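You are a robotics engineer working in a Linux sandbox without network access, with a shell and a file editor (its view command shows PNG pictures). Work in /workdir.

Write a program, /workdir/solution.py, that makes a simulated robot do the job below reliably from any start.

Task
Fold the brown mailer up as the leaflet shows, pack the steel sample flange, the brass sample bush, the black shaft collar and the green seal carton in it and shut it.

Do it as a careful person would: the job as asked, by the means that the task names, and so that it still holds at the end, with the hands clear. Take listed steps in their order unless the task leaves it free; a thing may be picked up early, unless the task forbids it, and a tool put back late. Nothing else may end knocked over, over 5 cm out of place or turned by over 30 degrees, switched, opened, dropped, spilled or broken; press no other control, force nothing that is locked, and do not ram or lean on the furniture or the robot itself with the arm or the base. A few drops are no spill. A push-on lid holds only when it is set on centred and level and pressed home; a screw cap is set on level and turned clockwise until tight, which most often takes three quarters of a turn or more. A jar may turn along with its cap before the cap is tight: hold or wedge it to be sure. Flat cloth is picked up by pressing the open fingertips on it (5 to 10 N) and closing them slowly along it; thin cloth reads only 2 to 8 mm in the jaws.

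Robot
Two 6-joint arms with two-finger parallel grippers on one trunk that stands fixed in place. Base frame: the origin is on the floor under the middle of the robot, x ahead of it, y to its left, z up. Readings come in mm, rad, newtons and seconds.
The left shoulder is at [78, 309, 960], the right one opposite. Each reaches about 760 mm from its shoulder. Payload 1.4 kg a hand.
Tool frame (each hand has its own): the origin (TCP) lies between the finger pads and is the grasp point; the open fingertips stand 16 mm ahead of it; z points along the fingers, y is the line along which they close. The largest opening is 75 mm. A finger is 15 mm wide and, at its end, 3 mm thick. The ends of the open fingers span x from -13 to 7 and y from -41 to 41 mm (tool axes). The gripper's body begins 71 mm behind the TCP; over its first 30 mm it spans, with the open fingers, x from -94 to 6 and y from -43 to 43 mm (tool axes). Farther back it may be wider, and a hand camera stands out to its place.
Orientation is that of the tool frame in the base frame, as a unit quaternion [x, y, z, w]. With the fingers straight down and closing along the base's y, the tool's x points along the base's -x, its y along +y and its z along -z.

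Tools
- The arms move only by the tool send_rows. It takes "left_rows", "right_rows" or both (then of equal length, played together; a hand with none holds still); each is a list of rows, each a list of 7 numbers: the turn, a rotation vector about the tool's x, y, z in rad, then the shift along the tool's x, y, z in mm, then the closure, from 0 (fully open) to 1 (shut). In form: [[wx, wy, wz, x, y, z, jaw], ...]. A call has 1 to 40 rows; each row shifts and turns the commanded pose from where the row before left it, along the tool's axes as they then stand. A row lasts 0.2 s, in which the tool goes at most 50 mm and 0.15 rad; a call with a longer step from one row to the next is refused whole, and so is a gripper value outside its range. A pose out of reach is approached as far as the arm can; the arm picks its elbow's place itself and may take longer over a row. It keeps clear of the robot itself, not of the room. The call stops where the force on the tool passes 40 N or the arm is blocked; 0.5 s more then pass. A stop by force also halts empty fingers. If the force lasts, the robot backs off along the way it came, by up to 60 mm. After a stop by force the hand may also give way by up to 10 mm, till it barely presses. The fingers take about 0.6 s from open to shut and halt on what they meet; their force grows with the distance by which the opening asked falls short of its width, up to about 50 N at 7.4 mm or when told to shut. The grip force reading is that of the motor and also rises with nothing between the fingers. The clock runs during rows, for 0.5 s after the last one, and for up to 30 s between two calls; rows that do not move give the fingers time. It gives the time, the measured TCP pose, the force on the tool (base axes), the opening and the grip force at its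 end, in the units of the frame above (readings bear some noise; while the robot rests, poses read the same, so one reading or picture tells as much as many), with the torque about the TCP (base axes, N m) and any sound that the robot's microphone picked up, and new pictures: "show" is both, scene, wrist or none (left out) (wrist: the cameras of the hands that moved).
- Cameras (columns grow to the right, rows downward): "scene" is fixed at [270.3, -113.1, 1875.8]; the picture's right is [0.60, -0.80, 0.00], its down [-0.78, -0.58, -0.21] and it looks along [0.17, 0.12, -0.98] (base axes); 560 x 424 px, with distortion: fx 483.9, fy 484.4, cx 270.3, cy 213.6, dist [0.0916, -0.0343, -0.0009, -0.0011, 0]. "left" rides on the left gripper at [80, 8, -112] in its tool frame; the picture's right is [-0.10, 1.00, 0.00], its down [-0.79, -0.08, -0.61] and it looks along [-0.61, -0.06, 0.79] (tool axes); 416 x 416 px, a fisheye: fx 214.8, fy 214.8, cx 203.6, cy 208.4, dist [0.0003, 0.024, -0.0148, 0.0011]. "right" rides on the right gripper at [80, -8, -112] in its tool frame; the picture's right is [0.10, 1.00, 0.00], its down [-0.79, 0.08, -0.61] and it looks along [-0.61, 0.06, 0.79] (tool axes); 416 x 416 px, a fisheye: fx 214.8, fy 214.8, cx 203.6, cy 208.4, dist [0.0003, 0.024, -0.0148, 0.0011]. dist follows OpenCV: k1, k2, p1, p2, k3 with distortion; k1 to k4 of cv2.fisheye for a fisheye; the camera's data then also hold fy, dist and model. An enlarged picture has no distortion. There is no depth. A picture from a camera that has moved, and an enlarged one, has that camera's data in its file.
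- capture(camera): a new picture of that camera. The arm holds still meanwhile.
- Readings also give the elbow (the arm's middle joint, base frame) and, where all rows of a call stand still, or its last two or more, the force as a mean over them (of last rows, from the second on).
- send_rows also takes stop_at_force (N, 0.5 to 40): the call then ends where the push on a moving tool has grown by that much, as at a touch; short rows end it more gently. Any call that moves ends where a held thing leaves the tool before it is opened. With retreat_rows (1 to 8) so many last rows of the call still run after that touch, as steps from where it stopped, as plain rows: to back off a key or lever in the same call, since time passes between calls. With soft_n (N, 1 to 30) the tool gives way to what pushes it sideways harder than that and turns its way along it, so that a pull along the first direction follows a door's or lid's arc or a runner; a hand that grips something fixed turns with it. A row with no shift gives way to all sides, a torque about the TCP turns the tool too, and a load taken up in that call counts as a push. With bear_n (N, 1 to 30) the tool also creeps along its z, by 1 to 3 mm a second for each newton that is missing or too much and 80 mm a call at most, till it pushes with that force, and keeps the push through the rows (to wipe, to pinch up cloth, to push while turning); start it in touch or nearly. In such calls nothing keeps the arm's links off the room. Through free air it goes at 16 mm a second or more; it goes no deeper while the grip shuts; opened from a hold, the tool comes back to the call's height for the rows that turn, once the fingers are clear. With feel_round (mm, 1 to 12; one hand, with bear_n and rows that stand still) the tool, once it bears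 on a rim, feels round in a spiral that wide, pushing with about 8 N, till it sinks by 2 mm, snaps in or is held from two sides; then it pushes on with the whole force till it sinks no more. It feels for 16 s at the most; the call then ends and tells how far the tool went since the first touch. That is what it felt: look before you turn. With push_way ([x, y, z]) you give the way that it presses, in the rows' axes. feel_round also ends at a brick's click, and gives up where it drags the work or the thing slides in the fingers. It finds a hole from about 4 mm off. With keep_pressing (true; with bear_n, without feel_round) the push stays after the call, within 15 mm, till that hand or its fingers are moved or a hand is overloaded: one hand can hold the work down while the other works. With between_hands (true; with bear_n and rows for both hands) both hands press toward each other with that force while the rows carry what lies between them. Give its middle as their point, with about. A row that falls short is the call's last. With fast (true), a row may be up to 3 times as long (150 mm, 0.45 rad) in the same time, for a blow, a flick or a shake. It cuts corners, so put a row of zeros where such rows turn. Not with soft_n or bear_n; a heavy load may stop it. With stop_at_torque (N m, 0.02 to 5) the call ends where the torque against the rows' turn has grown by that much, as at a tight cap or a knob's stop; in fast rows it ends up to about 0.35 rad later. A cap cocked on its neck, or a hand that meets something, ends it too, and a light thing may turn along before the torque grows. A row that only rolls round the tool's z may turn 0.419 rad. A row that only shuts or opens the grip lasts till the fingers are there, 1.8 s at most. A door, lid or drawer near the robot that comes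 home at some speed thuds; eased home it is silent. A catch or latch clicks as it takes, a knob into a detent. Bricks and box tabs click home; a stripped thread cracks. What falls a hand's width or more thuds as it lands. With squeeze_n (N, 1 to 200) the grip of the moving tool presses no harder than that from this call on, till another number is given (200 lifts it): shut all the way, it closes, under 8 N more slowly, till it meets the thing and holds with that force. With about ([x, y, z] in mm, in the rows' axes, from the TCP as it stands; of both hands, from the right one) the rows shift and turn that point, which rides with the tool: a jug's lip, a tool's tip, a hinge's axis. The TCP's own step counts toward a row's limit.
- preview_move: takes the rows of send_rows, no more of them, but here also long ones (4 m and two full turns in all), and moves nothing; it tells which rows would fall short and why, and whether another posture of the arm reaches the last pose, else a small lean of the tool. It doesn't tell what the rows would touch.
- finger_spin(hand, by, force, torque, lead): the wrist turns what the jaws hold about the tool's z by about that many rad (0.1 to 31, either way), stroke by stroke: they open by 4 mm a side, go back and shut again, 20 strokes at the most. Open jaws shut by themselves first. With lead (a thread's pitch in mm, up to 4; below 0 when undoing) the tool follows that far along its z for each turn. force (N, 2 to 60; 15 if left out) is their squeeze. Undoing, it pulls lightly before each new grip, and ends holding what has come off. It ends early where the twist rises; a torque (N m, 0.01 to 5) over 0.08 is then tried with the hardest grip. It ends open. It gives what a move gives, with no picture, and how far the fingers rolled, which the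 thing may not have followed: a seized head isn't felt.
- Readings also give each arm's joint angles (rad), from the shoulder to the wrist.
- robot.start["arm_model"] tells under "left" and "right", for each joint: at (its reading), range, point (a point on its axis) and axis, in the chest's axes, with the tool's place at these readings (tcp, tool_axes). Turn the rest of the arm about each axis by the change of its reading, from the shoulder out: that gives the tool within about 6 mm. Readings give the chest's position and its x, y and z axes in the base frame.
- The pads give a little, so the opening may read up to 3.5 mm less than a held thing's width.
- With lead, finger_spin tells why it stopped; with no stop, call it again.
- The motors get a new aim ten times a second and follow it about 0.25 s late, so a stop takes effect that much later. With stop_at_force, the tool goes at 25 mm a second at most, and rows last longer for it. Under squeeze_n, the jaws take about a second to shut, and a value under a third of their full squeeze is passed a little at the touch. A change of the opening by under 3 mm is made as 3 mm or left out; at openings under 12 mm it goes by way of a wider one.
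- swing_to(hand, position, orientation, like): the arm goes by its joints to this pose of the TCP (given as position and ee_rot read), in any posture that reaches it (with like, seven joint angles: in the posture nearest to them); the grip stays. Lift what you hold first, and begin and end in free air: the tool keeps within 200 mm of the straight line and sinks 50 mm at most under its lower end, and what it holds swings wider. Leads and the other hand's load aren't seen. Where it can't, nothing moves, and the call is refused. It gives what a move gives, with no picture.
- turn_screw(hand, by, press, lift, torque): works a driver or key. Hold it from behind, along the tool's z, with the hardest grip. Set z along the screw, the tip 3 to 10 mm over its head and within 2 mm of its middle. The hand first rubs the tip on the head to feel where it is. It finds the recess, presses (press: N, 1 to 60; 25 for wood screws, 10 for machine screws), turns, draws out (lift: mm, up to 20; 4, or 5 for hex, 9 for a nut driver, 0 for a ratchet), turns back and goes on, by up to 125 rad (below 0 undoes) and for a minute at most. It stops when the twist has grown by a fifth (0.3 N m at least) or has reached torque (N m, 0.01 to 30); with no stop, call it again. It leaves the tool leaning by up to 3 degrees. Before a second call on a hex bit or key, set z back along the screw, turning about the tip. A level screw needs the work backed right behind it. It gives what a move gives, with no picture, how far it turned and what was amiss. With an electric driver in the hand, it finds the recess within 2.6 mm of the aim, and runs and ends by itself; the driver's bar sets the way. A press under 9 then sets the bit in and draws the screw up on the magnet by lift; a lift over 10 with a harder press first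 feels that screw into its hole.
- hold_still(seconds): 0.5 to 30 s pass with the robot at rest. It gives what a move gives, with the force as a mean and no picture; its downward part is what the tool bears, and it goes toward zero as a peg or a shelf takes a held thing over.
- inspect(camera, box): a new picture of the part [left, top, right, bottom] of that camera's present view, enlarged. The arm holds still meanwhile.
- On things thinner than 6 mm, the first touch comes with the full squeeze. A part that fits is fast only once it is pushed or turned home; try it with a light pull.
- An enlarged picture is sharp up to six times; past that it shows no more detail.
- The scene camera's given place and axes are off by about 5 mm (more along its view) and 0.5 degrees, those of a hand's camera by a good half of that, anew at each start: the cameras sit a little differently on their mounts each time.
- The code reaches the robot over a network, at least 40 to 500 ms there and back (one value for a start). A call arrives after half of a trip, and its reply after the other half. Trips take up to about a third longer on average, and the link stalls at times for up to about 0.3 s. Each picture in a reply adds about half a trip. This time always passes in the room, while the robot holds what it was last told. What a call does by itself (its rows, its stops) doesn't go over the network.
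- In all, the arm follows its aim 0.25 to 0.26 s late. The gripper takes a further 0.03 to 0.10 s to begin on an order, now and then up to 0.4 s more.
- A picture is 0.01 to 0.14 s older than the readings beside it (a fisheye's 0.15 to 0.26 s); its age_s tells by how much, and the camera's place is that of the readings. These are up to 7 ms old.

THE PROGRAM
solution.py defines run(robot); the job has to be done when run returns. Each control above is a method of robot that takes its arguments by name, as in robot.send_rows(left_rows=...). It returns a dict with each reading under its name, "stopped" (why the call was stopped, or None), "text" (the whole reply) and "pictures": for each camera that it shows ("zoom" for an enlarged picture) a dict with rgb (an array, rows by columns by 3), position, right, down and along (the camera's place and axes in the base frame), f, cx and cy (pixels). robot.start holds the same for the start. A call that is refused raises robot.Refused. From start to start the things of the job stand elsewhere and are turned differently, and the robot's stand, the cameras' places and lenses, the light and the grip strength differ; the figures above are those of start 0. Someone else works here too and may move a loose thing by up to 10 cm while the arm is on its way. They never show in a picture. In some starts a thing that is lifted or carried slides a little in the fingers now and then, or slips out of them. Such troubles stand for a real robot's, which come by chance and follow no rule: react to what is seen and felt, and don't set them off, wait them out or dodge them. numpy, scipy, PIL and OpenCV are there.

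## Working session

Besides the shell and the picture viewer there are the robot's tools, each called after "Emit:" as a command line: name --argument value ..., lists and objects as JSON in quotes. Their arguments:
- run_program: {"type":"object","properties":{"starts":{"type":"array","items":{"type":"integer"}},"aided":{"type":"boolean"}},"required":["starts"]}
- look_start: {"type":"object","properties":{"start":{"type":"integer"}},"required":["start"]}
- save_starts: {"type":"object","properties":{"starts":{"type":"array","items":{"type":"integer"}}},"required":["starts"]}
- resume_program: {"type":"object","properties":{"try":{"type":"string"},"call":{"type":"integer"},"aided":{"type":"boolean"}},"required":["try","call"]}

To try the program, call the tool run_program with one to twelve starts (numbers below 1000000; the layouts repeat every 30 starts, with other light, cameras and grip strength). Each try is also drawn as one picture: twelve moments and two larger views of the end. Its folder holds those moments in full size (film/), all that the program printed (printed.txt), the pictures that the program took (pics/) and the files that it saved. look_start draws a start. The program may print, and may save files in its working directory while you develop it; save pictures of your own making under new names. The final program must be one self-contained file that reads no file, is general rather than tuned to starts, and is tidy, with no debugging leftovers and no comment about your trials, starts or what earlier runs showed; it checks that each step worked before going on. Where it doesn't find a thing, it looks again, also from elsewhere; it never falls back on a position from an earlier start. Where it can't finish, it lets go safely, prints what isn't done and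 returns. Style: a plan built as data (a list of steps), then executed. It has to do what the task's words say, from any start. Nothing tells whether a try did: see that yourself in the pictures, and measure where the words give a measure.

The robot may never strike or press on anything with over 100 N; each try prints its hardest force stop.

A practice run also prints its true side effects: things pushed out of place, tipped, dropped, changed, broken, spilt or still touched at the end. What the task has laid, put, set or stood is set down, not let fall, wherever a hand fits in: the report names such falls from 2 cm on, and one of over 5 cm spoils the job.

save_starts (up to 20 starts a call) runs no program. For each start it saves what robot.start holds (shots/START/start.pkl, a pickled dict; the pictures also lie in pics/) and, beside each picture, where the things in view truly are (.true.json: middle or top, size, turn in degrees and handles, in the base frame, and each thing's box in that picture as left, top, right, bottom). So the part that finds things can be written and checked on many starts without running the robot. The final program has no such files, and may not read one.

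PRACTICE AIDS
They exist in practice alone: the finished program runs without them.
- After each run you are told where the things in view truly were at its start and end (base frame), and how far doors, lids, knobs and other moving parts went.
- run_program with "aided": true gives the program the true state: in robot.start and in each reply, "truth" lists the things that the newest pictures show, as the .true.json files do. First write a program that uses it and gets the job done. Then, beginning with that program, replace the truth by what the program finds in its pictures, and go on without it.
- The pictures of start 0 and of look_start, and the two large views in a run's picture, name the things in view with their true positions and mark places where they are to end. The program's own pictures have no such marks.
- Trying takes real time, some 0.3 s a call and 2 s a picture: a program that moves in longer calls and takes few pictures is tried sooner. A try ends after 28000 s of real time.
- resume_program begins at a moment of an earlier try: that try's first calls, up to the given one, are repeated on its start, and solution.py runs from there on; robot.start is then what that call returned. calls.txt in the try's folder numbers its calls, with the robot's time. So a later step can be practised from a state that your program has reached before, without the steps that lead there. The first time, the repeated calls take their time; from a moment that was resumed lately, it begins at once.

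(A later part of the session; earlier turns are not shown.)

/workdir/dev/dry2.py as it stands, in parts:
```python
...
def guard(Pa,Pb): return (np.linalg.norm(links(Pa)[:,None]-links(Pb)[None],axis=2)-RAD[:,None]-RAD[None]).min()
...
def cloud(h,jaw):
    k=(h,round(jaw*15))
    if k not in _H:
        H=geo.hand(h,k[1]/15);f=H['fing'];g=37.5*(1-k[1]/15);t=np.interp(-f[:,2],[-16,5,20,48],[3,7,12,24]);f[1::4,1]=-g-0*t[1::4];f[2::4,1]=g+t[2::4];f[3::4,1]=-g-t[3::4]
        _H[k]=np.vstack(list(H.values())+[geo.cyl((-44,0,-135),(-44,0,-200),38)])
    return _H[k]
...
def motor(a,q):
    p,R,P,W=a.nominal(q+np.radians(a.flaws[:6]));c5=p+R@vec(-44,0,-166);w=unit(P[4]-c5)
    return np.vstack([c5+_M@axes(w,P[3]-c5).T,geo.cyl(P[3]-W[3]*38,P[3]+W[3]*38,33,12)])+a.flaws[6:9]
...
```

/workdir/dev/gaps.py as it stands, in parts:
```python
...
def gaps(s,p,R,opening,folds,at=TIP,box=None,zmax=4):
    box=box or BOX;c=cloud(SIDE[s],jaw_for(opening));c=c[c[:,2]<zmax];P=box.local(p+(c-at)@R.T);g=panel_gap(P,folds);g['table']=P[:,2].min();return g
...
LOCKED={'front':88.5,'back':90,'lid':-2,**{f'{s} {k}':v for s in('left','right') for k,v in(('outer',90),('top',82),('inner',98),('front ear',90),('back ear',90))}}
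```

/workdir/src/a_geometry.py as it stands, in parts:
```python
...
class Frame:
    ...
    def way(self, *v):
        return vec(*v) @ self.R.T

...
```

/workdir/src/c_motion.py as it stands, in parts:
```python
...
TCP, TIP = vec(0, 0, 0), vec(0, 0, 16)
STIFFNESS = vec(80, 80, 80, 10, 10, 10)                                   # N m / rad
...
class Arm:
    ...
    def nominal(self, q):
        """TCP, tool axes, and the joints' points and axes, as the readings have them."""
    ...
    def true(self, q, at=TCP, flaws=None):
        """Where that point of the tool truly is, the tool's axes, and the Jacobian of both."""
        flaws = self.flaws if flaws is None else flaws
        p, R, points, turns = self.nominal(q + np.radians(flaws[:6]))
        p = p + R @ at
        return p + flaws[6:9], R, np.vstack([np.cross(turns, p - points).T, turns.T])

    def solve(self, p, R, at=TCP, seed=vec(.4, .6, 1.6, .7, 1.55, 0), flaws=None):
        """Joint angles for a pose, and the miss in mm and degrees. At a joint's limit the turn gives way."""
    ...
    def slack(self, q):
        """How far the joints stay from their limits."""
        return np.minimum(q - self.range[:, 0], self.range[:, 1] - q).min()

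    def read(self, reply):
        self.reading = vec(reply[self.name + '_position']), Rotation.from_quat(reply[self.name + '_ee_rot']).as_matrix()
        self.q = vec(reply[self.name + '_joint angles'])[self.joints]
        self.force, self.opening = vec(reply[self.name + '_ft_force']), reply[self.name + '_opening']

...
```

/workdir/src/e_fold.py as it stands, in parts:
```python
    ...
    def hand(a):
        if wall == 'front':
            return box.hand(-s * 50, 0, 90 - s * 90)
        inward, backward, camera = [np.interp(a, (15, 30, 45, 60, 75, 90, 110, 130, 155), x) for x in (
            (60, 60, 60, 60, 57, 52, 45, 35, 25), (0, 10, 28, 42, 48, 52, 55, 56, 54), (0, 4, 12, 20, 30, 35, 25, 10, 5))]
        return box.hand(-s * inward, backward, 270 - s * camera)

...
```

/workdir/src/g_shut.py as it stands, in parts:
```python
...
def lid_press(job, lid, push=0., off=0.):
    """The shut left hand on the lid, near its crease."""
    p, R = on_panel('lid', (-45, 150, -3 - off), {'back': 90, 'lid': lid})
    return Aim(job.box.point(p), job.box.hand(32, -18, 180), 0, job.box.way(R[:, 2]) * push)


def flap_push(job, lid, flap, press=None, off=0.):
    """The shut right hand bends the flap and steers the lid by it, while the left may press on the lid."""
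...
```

```bash
cd /workdir; for d in runs/059_start0 runs/059_start5 runs/059_start27; do echo $d; awk '/22 shut the lid/,/end$/' $d/log.txt | cut -c1-150 | tail -n +5; done; cat dev/gaps.py dev/guard.py dev/dry2.py | cut -c1-240
```

```text
runs/059_start0
c541 R -1,-39,136 e-1,5,3 F-1,1,4 fl=68 lid=33
c542 L -44,50,111 e1,1,3 F0,1,-0
c543 L -45,33,95 e0,-0,-1 F2,4,1
c544 R 1,-40,120 e1,6,2 F-0,-3,5 L -45,27,94 e0,-2,1 F0,7,2 fl=82 lid=37
c545 R -0,-38,110 e-0,8,4 F0,-4,2 L -44,24,92 e1,-2,0 F0,8,4 fl=95 lid=41
c546 R 0,-37,101 e0,8,5 F1,-4,2 L -44,21,90 e1,-3,0 F2,8,6 fl=103 lid=44
c547 R -0,-38,93 e-0,5,3 F0,-4,2 L -45,18,87 e0,-5,-2 F-0,4,4 fl=106 lid=49
c548 R -2,-38,93 e-2,3,6 F0,-3,2 L -45,18,87 e0,-4,-1 F-0,4,4
c549 R -3,-40,90 e-3,2,4 F2,-3,2 L -45,17,86 e0,-6,-2 F0,5,3 lid=52
c550 R -2,-41,84 e-2,2,5 F1,-2,2 L -45,13,81 e-0,-8,-5 F2,7,3 lid=61 @401,-3,-88,0
c551 R -3,-43,77 e-3,2,4 F0,-2,1 L -46,10,77 e-1,-8,-6 F0,4,4 lid=65
c552 R -3,-45,69 e-3,2,4 F0,-3,0 L -46,9,74 e-1,-7,-7 F2,6,4 lid=70
c553 L -46,8,71 e-1,-7,-7 F1,4,4 R -2,-55,74 e1,1,-0 F-3,2,-1 fl=101 lid=75
c554 R 86,-64,140 e-1,1,1 F-1,-1,-2
c555 L -47,9,58 e-2,-2,-6 F-1,0,18 fl=88 lid=91
c556 L -45,13,104 e0,-0,-1 F0,-0,-1
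c557 R 87,-63,140 e-0,2,1 F-1,-0,-0 L -44,14,131 e1,1,1 F1,2,-0
   look c560 err 1,0,-0.0 lid 83(91) fl 88(88) lw 83(92)
== c560 t957 end
runs/059_start5
c531 R -1,-39,136 e-1,5,3 F-1,-0,4 lid=33 fl=70
c532 L -44,49,108 e1,-0,1 F-1,-4,0
c533 L -44,33,96 e1,0,-0 F1,5,0
c534 R -0,-41,119 e-0,5,1 F-1,-3,4 L -43,27,94 e2,-1,1 F1,6,2 lid=39 fl=84
c535 R -0,-40,108 e-0,7,2 F0,-4,3 L -43,24,91 e2,-2,-1 F-0,6,4 lid=42 fl=96
c536 R -1,-38,99 e-1,7,4 F-1,-3,2 L -43,23,90 e2,-2,-0 F0,7,4 lid=46 fl=106
c537 R -2,-40,93 e-2,3,3 F0,-4,2 L -43,19,87 e2,-4,-2 F0,5,3 lid=50
c538 R -2,-39,92 e-2,3,4 F0,-3,2 L -43,19,87 e2,-3,-2 F1,4,3 fl=110
c539 R -2,-40,86 e-2,1,0 F-0,-3,0 L -43,18,85 e2,-5,-3 F1,7,3 lid=53
c540 R -2,-43,80 e-2,0,0 F0,-3,1 L -43,17,83 e2,-4,-3 F1,6,5 lid=58
c541 R -3,-44,73 e-3,0,1 F1,-2,1 L -44,15,79 e1,-4,-4 F0,4,5 lid=62 fl=108
c542 R -2,-45,66 e-2,2,2 F-0,-3,1 L -43,14,76 e2,-3,-4 F0,5,4 lid=67
c543 L -44,12,71 e1,-3,-7 F1,4,4 R -3,-56,72 e-1,1,0 F-0,0,-1 lid=76 fl=100
c544 R 86,-64,138 e-2,1,2 F-1,1,-1
c545 L -46,12,58 e-1,1,-5 F1,1,18 lid=91 fl=88
c546 L -45,12,103 e0,-0,-2 F-0,-0,-1
c547 R 87,-65,138 e-1,-0,2 F-1,0,-1 L -45,13,129 e-0,1,-1 F-0,0,-1
   look c550 err -0,1,-0.4 lid 84(91) fl 87(88)
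== c550 t992 end
runs/059_start27
c548 R -1,-40,135 e-1,4,2 F-0,0,3 lid=34 fl=70
c549 L -45,49,109 e-0,-0,1 F-1,-6,-0
c550 L -45,34,95 e0,1,-1 F0,2,-0
c551 R 1,-40,119 e1,6,1 F1,-3,5 L -44,29,94 e1,-0,0 F0,5,-0 lid=38 fl=84
c552 R -0,-37,110 e-0,10,4 F1,-4,2 L -44,26,91 e1,-1,-1 F-0,5,3 fl=98
c553 R -0,-39,99 e-0,6,4 F1,-5,1 L -43,22,89 e2,-2,-1 F2,8,3 lid=46 fl=103
c554 R -0,-39,94 e-0,4,4 F0,-3,1 L -43,20,87 e2,-3,-2 F1,6,4 fl=106
c555 R -0,-38,92 e-0,3,5 F1,-3,2 L -44,20,87 e1,-3,-2 F-0,5,3 lid=49
c556 R -2,-38,92 e-2,4,7 F1,-3,2 L -44,20,86 e1,-2,-1 F-1,4,3 fl=109
c557 R -3,-41,84 e-3,2,5 F-0,-2,1 L -44,16,83 e1,-4,-2 F0,4,2 lid=56 @395,19,-93,0
c558 R -4,-44,76 e-4,1,4 F-1,-3,2 L -44,14,79 e1,-4,-4 F1,5,4 lid=63 fl=105
c559 R -4,-45,69 e-4,1,5 F-0,-4,1 L -44,13,77 e1,-4,-4 F1,4,3 lid=67
c560 L -45,11,72 e-0,-4,-6 F1,4,4 R -2,-58,74 e2,-1,-1 F-1,1,-0 lid=74 fl=102
c561 R 86,-66,139 e-0,-0,-0 F0,0,-1
c562 L -47,11,58 e-2,0,-6 F0,2,18 lid=91 fl=88
c563 L -44,12,105 e1,-1,-0 F-0,-0,-1
c564 R 86,-65,140 e-1,1,1 F0,-0,-1 L -44,11,131 e1,-2,1 F-0,-1,-1
   look c567 err -1,1,-0.2 lid 84(91) fl 86(88) lt 90(82)
== c567 t965 end
# helpers for static clearance studies: exec after setting sys.argv
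import sys;sys.argv=sys.argv[:1]
__name__='x'
exec(open('/workdir/dev/dry2.py').read())
START=pickle.load(open('/workdir/shots/14/start.pkl','rb'));ARM={s:Arm(n,START) for s,n in SIDE.items()};BOX=WORK_PLACE
def gaps(s,p,R,opening,folds,at=TIP,box=None,zmax=4):
    box=box or BOX;c=cloud(SIDE[s],jaw_for(opening));c=c[c[:,2]<zmax];P=box.local(p+(c-at)@R.T);g=panel_gap(P,folds);g['table']=P[:,2].min();return g
def margin(s,p,R,at=TIP):
    q,e,l=ARM[s].solve(p,R,at);return np.minimum(q-ARM[s].range[:,0],ARM[s].range[:,1]-q).min()-e/10-l/10,q
def show(g,lim=12): return ' '.join('%s:%.0f'%(AB.get(k,k),v) for k,v in sorted(g.items(),key=lambda x:x[1]) if v<lim)
from scipy.ndimage import distance_transform_edt
LO=vec(-200,-170,-9);CELL=1.5;SHAPE=(267,200,160)
def field(f,skip=()):
    occ=np.zeros(SHAPE,bool)
    for n,(R,t) in folded(f).items():
        if n in skip: continue
        o=PANELS[n].outline;g=np.stack(np.meshgrid(np.arange(o[:,0].min(),o[:,0].max()+.1,1),np.arange(o[:,1].min(),o[:,1].max()+.1,1)),-1).reshape(-1,2)
        g=g[[cv2.pointPolygonTest(o.astype(np.float32),tuple(map(float,x)),False)>=0 for x in g]]
        i=np.round((np.c_[g,np.full(len(g),1.5)]@R.T+t-LO)/CELL).astype(int);i=i[((i>=0)&(i<SHAPE)).all(1)];occ[tuple(i.T)]=1
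    occ[:,:,:6]=1
    return (distance_transform_edt(~occ)*CELL-1.5).astype(np.float32)
def fgap(F,P): return map_coordinates(F,((P-LO)/CELL).T,order=1,mode='nearest')
LOCKED={'front':88.5,'back':90,'lid':-2,**{f'{s} {k}':v for s in('left','right') for k,v in(('outer',90),('top',82),('inner',98),('front ear',90),('back ear',90))}}
import sys,pickle,re
sys.path.insert(0,'/workdir/dev')
from lib import *
st=pickle.load(open('/workdir/shots/25/start.pkl','rb'))
K={h:Kin(st['arm_model'][h],A(st['chest position'])) for h in('left','right')}
if __name__=='__main__':
    for h in K:
        q,e=K[h].ik(A(350,0,800),DOWN);p,R,J,P=K[h].fk(q,True)
        print(h,q.round(2).tolist(),e);print(((P-p)@R));print((J[3:].T@R).round(2).tolist());print(K[h].lim.round(2).tolist())
    P=pickle.load(open('/workdir/runs/013_start25/probe.pkl','rb'))
    for pl,Rl,jl,pr,Rr,jr,t in P:
        m=re.search(r'\(row (\d+): ([^;]*); short by ([\d.]+)',t)
        if m and int(m[1])>1: print('L' if t.startswith('left') else 'R',m[1],m[2][20:28],m[3],end=' | ')
# dry2.py script [start] [-v]: kinematic dry run of src + hooks + script; prints worst margins per step (or per call with -v)
import sys,json,glob,pickle
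sys.path.insert(0,'/workdir/dev')
import geo
from scipy.spatial import cKDTree
DRY=True
for f in sorted(glob.glob('/workdir/src/*.py'))+['/workdir/dev/hooks.py']: exec(compile(open(f).read(),f,'exec'))
def seg(a,b,n=12): return a+np.linspace(0,1,n)[:,None]*(b-a)
RAD=np.r_[[60]*12,[47]*12,[47]*12]
def links(P): return np.vstack([seg(P[2],P[3]),seg(P[3],P[4]),seg(P[4],P[5])])
def guard(Pa,Pb): return (np.linalg.norm(links(Pa)[:,None]-links(Pb)[None],axis=2)-RAD[:,None]-RAD[None]).min()
_H={}
def cloud(h,jaw):
    k=(h,round(jaw*15))
    if k not in _H:
        H=geo.hand(h,k[1]/15);f=H['fing'];g=37.5*(1-k[1]/15);t=np.interp(-f[:,2],[-16,5,20,48],[3,7,12,24]);f[1::4,1]=-g-0*t[1::4];f[2::4,1]=g+t[2::4];f[3::4,1]=-g-t[3::4]
        _H[k]=np.vstack(list(H.values())+[geo.cyl((-44,0,-135),(-44,0,-200),38)])
    return _H[k]
_M=geo.cyl((0,0,-30),(0,0,93),30)
def motor(a,q):
    p,R,P,W=a.nominal(q+np.radians(a.flaws[:6]));c5=p+R@vec(-44,0,-166);w=unit(P[4]-c5)
    return np.vstack([c5+_M@axes(w,P[3]-c5).T,geo.cyl(P[3]-W[3]*38,P[3]+W[3]*38,33,12)])+a.flaws[6:9]
def panel_gap(P,ang):
    o={}
    for n,(R,t) in folded(ang).items():
        Q=(P-t)@R;poly=PANELS[n].outline;lo,hi=poly.min(0),poly.max(0)
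        Q=Q[(np.abs(Q[:,2])<30)&(Q[:,:2]>lo-25).all(1)&(Q[:,:2]<hi+25).all(1)]
        if not len(Q): continue
        e=np.roll(poly,-1,0)-poly;r=Q[:,None,:2]-poly[None]
        s=np.clip((r*e).sum(2)/(e*e).sum(1),0,1);d=np.linalg.norm(r-s[...,None]*e,axis=2).min(1)
        c=e[:,0]*r[...,1]-e[:,1]*r[...,0];ins=(c>=0).all(1)|(c<=0).all(1)
        o[n]=np.hypot(np.where(ins,0,d),Q[:,2]-1.5).min()-1.5
    return o
V='-v' in sys.argv;LOW=[];worst={}
class Fake:
    Refused=KeyboardInterrupt
    def __init__(s,n):
        s.start=pickle.load(open(f'/workdir/shots/{n}/start.pkl','rb'));s.start['truth']=[x for c in ('left','right','scene') for x in json.load(open(f'/workdir/shots/{n}/pics/000_{c}.true.json'))['things']]
    def capture(s,camera): return s.start
def _dry_send(self,poses,hold,**kw):
    m=dict(guard=999,hands=99,table=999,minx=999,maxx=0,joint=9,lean=0,motor=99);pg={};job=D.job
    for i in range(len(next(iter(poses.values())))):
        P={};C={}
        for s,a in self.arm.items():
            if s in poses:
                a.told=poses[s][i][:2];a.jaw=poses[s][i][2];a.q=a.track.pop(0);a.reading=a.nominal(a.q)[:2];a.opening=max(75*(1-a.jaw),getattr(a,'thick',2))
                m['joint']=min(m['joint'],np.minimum(a.q-a.range[:,0],a.range[:,1]-a.q).min());a.qc=a.qcs.pop(0)
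            p,R,_=a.true(a.q);c=cloud(a.name,getattr(a,'jaw',0));mo=motor(a,a.q);C[s]=np.vstack([p+c@R.T,mo]);P[s]=a.nominal(getattr(a,'qc',a.q))[2]
            if s in poses:
                body=np.vstack([C[s][:len(c)][c[:,2]<2],mo]);m['table']=min(m['table'],body[:,2].min()-720);LOW.append(body[body[:,2]<748][::5,:2])
                m['minx']=min(m['minx'],(a.told[0]+c@a.told[1].T)[:,0].min(),P[s][3,0]-10);m['maxx']=max(m['maxx'],C[s][:,0].max())
                if job.box and job.folds.get('back',0)>45:
                    g=min(panel_gap(job.box.local(mo),job.folds).values(),default=99);m['motor']=min(m['motor'],g)
                if job.box and job.folds and (V or Free[0]):
                    for n,d in panel_gap(job.box.local(body),job.folds).items(): pg[a.name[0]+'.'+AB.get(n,n)]=min(pg.get(a.name[0]+'.'+AB.get(n,n),99),d)
        m['guard']=min(m['guard'],guard(P[1],P[-1]));m['hands']=min(m['hands'],cKDTree(C[1][::3]).query(C[-1][::3],distance_upper_bound=99)[0].min())
    m['lean']=Lean[0];Lean[0]=0;self.heard+='click'
    bad=m['guard']<35 or m['hands']<12 or m['minx']<190 or m['joint']<.12 or m['lean']>1 or m['motor']<8 or m['maxx']>620 or (Free[0] and (m['table']<35 or min(pg.values(),default=99)<8))
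    fr=[f for f in traceback.extract_stack() if '/src/' in f.filename and 'c_motion' not in f.filename or f.filename.endswith('script')]
    if V or bad: print('  %s%s %s'%('~' if Free[0] else '',''.join(SIDE[s][0] for s in poses),'/'.join('%s:%d'%(f.name,f.lineno) for f in fr[-2:])),'g%.0f h%.0f t%.0f x%.0f..%.0f j%.2f l%.0f m%.0f'%tuple(m.values()),' '.join('%s:%.0f'%x for
Free=[0];Lean=[0]
_cmd=Arm.command
def command(self,q,aim):
    r=_cmd(self,q,aim);self.__dict__.setdefault('track',[]).append(q+BACKLASH*self.way)
    self.__dict__.setdefault('qcs',[]).append(q+self.true(q,aim.at)[2][:3].T@aim.force/1000/STIFFNESS)
    if not Free[0] or norm(self.true(q,aim.at)[0]-aim.p)<3: Lean[0]=max(Lean[0],np.degrees(norm(turn_of(self.true(q)[1]@aim.R.T))))
    return r
Arm.command=command;Hands.send=_dry_send;Hands.wait=lambda s,t:0;Hands.picture=lambda s,h:None
_swing=Hands.swing
def swing(self,*a,**k):
    Free[0]=1;_swing(self,*a,**k);Free[0]=0
Hands.swing=swing
def _dlook(self,doubtful={},*a,**k): self.folds={**self.folds,**doubtful};return []
Job.look=_dlook
def search_blank(job,cams): job.box=job.box or Frame(D.box[:2],D.box[2])
def sight_of_blank(*a): return 0
Arm.learn=lambda s,x:np.zeros(9);Arm.corrected=lambda s,c:c
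_drag=drag
def drag(job,middle,turn):
    _drag(job,middle,turn);yaw=job.box.yaw+.85*turn;job.box=Frame(middle-rot(Z,yaw)@(0,45,0),yaw)
def find_samples(cam):
    return {n:(D.job.samples.get(n) or Frame(x['centre'],x['yaw']),1) for n,x in D.things.items()}
_check=check_grip
def check_grip(job,name): job.holds[SLOTS[name].side]=name
if __name__=='__main__':
    exec(compile(open(sys.argv[1]).read(),'script','exec'))
    run(Fake(int(sys.argv[2]) if len(sys.argv)>2 and sys.argv[2]!='-v' else 14))
```

```bash
cd /workdir; cat > /tmp/lid1.py <<'E'
exec(open('/workdir/dev/gaps.py').read())
class J: pass
job=J();job.box=BOX;job.folds={'lid':1,'flap':38}
def qc(a,q,aim,f): return q+a.true(q,aim.at)[2][:3].T@f/1000/STIFFNESS
def test(ul,ur,Ll,Lr,verbose=False):
    out=[]
    for lid,flap,press in ((36,70,0),(44,91,6),(51,110,9),(65,108,9),(70,105,9)):
        A=lid_press(job,lid,press);B=flap_push(job,lid,flap,press)
        A.p=A.p+BOX.way(ul+45,0,0);A.R=BOX.hand(*Ll);b=B.aim;b.p=b.p+BOX.way(ur,0,0);b.R=BOX.hand(Lr[0],np.interp(lid+flap,(60,170),(10,30)),Lr[1])
        P={};C={};sl=[]
        for s,aim,f in ((-1,A,A.force),(1,b,b.force+B.way*B.newtons)):
            a=ARM[s];q,e,l=a.solve(aim.p,aim.R,TIP);P[s]=a.nominal(qc(a,q,aim,f))[2];p,R,_=a.true(q);C[s]=np.vstack([p+cloud(a.name,1)@R.T,motor(a,q)]);sl.append(a.slack(q)-e/10-l/10)
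        f={**LOCKED,'lid':lid,'flap':flap,'left wing':92,'right wing':92}
        out.append((guard(P[1],P[-1]),cKDTree(C[1][::2]).query(C[-1][::2])[0].min(),min(sl),min(gaps(-1,A.p,A.R,0,f,zmax=-8).values()),min(gaps(1,b.p,b.R,0,f,zmax=-8).values())))
    print(ul,ur,Ll,Lr,'guard %.0f hands %.0f slack %.2f gapL %.0f gapR %.0f'%tuple(np.min(out,0)))
test(-45,0,(32,-18,180),(-20,0))
for ul,ur in ((-20,0),(0,0),(-15,-15)):
    for Ll in ((32,-18,180),(42,-18,180),(48,-25,180)):
        for Lr in ((-20,0),(-32,0)): test(ul,ur,Ll,Lr)
E
python3 /tmp/lid1.py
```

```text
-45 0 (32, -18, 180) (-20, 0) guard 52 hands 38 slack 0.46 gapL 13 gapR 9
-20 0 (32, -18, 180) (-20, 0) guard 35 hands 34 slack 0.46 gapL 13 gapR 9
-20 0 (32, -18, 180) (-32, 0) guard 64 hands 34 slack 0.46 gapL 13 gapR 7
-20 0 (42, -18, 180) (-20, 0) guard 51 hands 35 slack 0.66 gapL 9 gapR 9
-20 0 (42, -18, 180) (-32, 0) guard 80 hands 37 slack 0.66 gapL 9 gapR 7
-20 0 (48, -25, 180) (-20, 0) guard 62 hands 44 slack 0.57 gapL 10 gapR 9
-20 0 (48, -25, 180) (-32, 0) guard 94 hands 47 slack 0.57 gapL 10 gapR 7
0 0 (32, -18, 180) (-20, 0) guard 21 hands 32 slack 0.45 gapL 13 gapR 9
0 0 (32, -18, 180) (-32, 0) guard 49 hands 30 slack 0.45 gapL 13 gapR 7
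0 0 (42, -18, 180) (-20, 0) guard 36 hands 32 slack 0.68 gapL 9 gapR 9
0 0 (42, -18, 180) (-32, 0) guard 65 hands 32 slack 0.68 gapL 9 gapR 7
0 0 (48, -25, 180) (-20, 0) guard 48 hands 42 slack 0.60 gapL 10 gapR 9
0 0 (48, -25, 180) (-32, 0) guard 79 hands 42 slack 0.60 gapL 10 gapR 7
-15 -15 (32, -18, 180) (-20, 0) guard 20 hands 32 slack 0.46 gapL 13 gapR 9
-15 -15 (32, -18, 180) (-32, 0) guard 48 hands 30 slack 0.46 gapL 13 gapR 7
-15 -15 (42, -18, 180) (-20, 0) guard 35 hands 32 slack 0.66 gapL 9 gapR 9
-15 -15 (42, -18, 180) (-32, 0) guard 64 hands 32 slack 0.66 gapL 9 gapR 7
-15 -15 (48, -25, 180) (-20, 0) guard 46 hands 42 slack 0.57 gapL 10 gapR 9
-15 -15 (48, -25, 180) (-32, 0) guard 77 hands 42 slack 0.57 gapL 10 gapR 7
```

```bash
cd /workdir; python3 - <<'E'
import re,glob
for f in sorted(glob.glob('runs/05[79]*/log.txt')):
    step=''
    for l in open(f):
        if l.startswith('=='): step=l.split(' ',3)[3].strip()
        for m in re.finditer(r'([LR]) (-?\d+),(-?\d+),(-?\d+) e(-?\d+),(-?\d+),(-?\d+) F(\S+)',l):
            z=int(m[4]);e=sum(int(m[i])**2 for i in(5,6,7))**.5
            if z>118 and e>8.5: print(f[5:16],step[:22],l.split()[0],m[0])
E
```

```text
057_start0/ 7 fold the back wall u c163 L 11,204,123 e2,-10,-2 F-0,2,0
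057_start0/ 13 stand clear c321 R 75,-55,149 e-8,8,19 F1,0,-2
057_start0/ 13 stand clear c322 R 110,-28,199 e-6,3,19 F1,-2,-1
057_start0/ 13 roll and lock the r c325 R 117,-14,195 e-5,4,15 F0,-2,0
057_start0/ 13 roll and lock the r c326 R 117,-14,195 e-5,4,15 F1,-2,-0
057_start0/ 13 roll and lock the r c335 R 218,-9,134 e-7,7,9 F0,1,0
057_start0/ 13 stand clear c360 R 66,-38,159 e-13,14,29 F-1,1,-2
057_start0/ 13 stand clear c361 R 115,-10,204 e-8,6,24 F-1,-1,-2
057_start0/ 13 roll and lock the r c364 R 118,5,204 e-8,5,24 F-0,-2,-1
057_start0/ 13 roll and lock the r c365 R 118,5,204 e-8,5,24 F0,-2,-1
057_start0/ 13 roll and lock the r c374 R 215,-6,139 e-10,10,14 F0,1,0
057_start0/ 13 stand clear c396 R 48,-28,161 e-33,29,61 F-1,2,-1
057_start0/ 13 stand clear c399 R 58,-38,181 e-23,19,51 F1,-0,-1
057_start0/ 13 stand clear c400 R 112,8,226 e-17,7,46 F1,-1,-1
057_start0/ 13 roll and lock the r c403 R 113,3,227 e-14,9,47 F1,-1,-0
057_start0/ 13 roll and lock the r c404 R 113,3,227 e-14,9,47 F1,-1,-0
057_start0/ 13 roll and lock the r c413 R 208,4,160 e-17,20,35 F-0,-1,1
057_start0/ 13 roll and lock the r c415 R 114,2,121 e-20,18,32 F1,1,-2
057_start0/ 13 roll and lock the r c416 R 65,0,125 e-15,16,29 F0,1,-0
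057_start0/ 13 stand clear c435 R 42,-28,180 e-32,30,64 F-0,3,-1
057_start0/ 13 stand clear c438 R 49,-35,187 e-25,23,57 F1,1,-1
057_start0/ 13 stand clear c439 R 110,7,232 e-19,11,52 F-0,-0,-1
057_start11 7 fold the back wall u c164 L 7,204,123 e-1,-10,-2 F-0,4,0
057_start18 7 fold the back wall u c201 L 9,204,122 e1,-10,-4 F1,4,-0
057_start18 7 fold the back wall u c218 L -22,135,186 e6,-3,6 F1,-0,0
057_start24 7 fold the back wall u c150 L 8,203,123 e-0,-10,-3 F-0,3,0
057_start27 7 fold the back wall u c170 L 13,205,123 e3,-9,-3 F-1,4,-1
057_start27 13 stand clear c328 R 76,-59,153 e-10,7,23 F1,1,-1
057_start27 13 stand clear c329 R 115,-21,201 e-6,2,21 F-0,-1,-1
057_start27 13 roll and lock the r c332 R 120,-8,198 e-5,2,18 F-1,-1,0
057_start27 13 roll and lock the r c333 R 120,-8,198 e-5,2,18 F1,-1,1
057_start27 13 roll and lock the r c342 R 218,-10,137 e-7,6,12 F-0,1,0
057_start27 13 stand clear c364 R 65,-40,130 e-19,19,37 F-0,0,-1
057_start27 13 stand clear c367 R 69,-47,167 e-15,12,37 F0,1,-2
057_start27 13 stand clear c368 R 116,-2,213 e-11,5,33 F1,-2,-2
057_start27 13 roll and lock the r c371 R 119,24,210 e-10,4,30 F-1,-1,0
057_start27 13 roll and lock the r c372 R 119,24,210 e-9,5,30 F-0,-1,-1
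057_start27 13 roll and lock the r c381 R 212,-5,143 e-13,11,18 F0,2,-0
057_start27 13 stand clear c402 R 21,28,128 e-43,39,82 F-1,1,-1
057_start27 13 stand clear c403 R 31,-22,206 e-34,23,83 F-1,2,-0
057_start27 13 stand clear c406 R 34,-26,209 e-30,19,79 F0,1,-1
057_start27 13 stand clear c407 R 107,23,263 e-21,3,83 F0,-0,-1
057_start27 13 roll and lock the r c410 R 111,21,255 e-19,6,75 F0,-1,-2
057_start27 13 roll and lock the r c411 R 111,21,255 e-19,6,75 F-0,-2,-0
057_start27 13 roll and lock the r c420 R 200,5,162 e-25,21,37 F-1,1,-1
057_start27 13 roll and lock the r c422 R 106,7,133 e-28,23,43 F1,2,-1
057_start27 13 roll and lock the r c423 R 59,4,134 e-21,20,38 F1,-1,1
057_start27 13 roll and lock the r c424 R 38,5,124 e-24,21,41 F-0,-0,2
057_start5/ 7 fold the back wall u c167 L 9,204,124 e-0,-9,-3 F1,4,1
059_start0/ 7 fold the back wall u c162 L 11,204,124 e1,-10,-3 F0,3,-1
059_start11 6 stand clear c144 R 45,-182,138 e8,-14,8 F1,-0,-0
059_start11 6 stand clear c145 R -15,-84,193 e6,-17,13 F1,0,-0
059_start18 7 fold the back wall u c165 L 9,207,120 e2,-8,-5 F-2,3,0
059_start18 13 roll and lock the r c295 L -120,132,143 e3,23,-7 F1,-6,-1
059_start24 6 stand clear c153 R 32,-142,124 e7,-10,8 F-1,1,-1
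059_start24 6 stand clear c156 R 32,-142,137 e7,-10,7 F0,0,-1
059_start24 6 stand clear c157 R -26,-77,196 e10,-11,16 F1,0,-0
059_start5/ 7 fold the back wall u c154 L 7,202,126 e0,-10,0 F-1,4,-0
```

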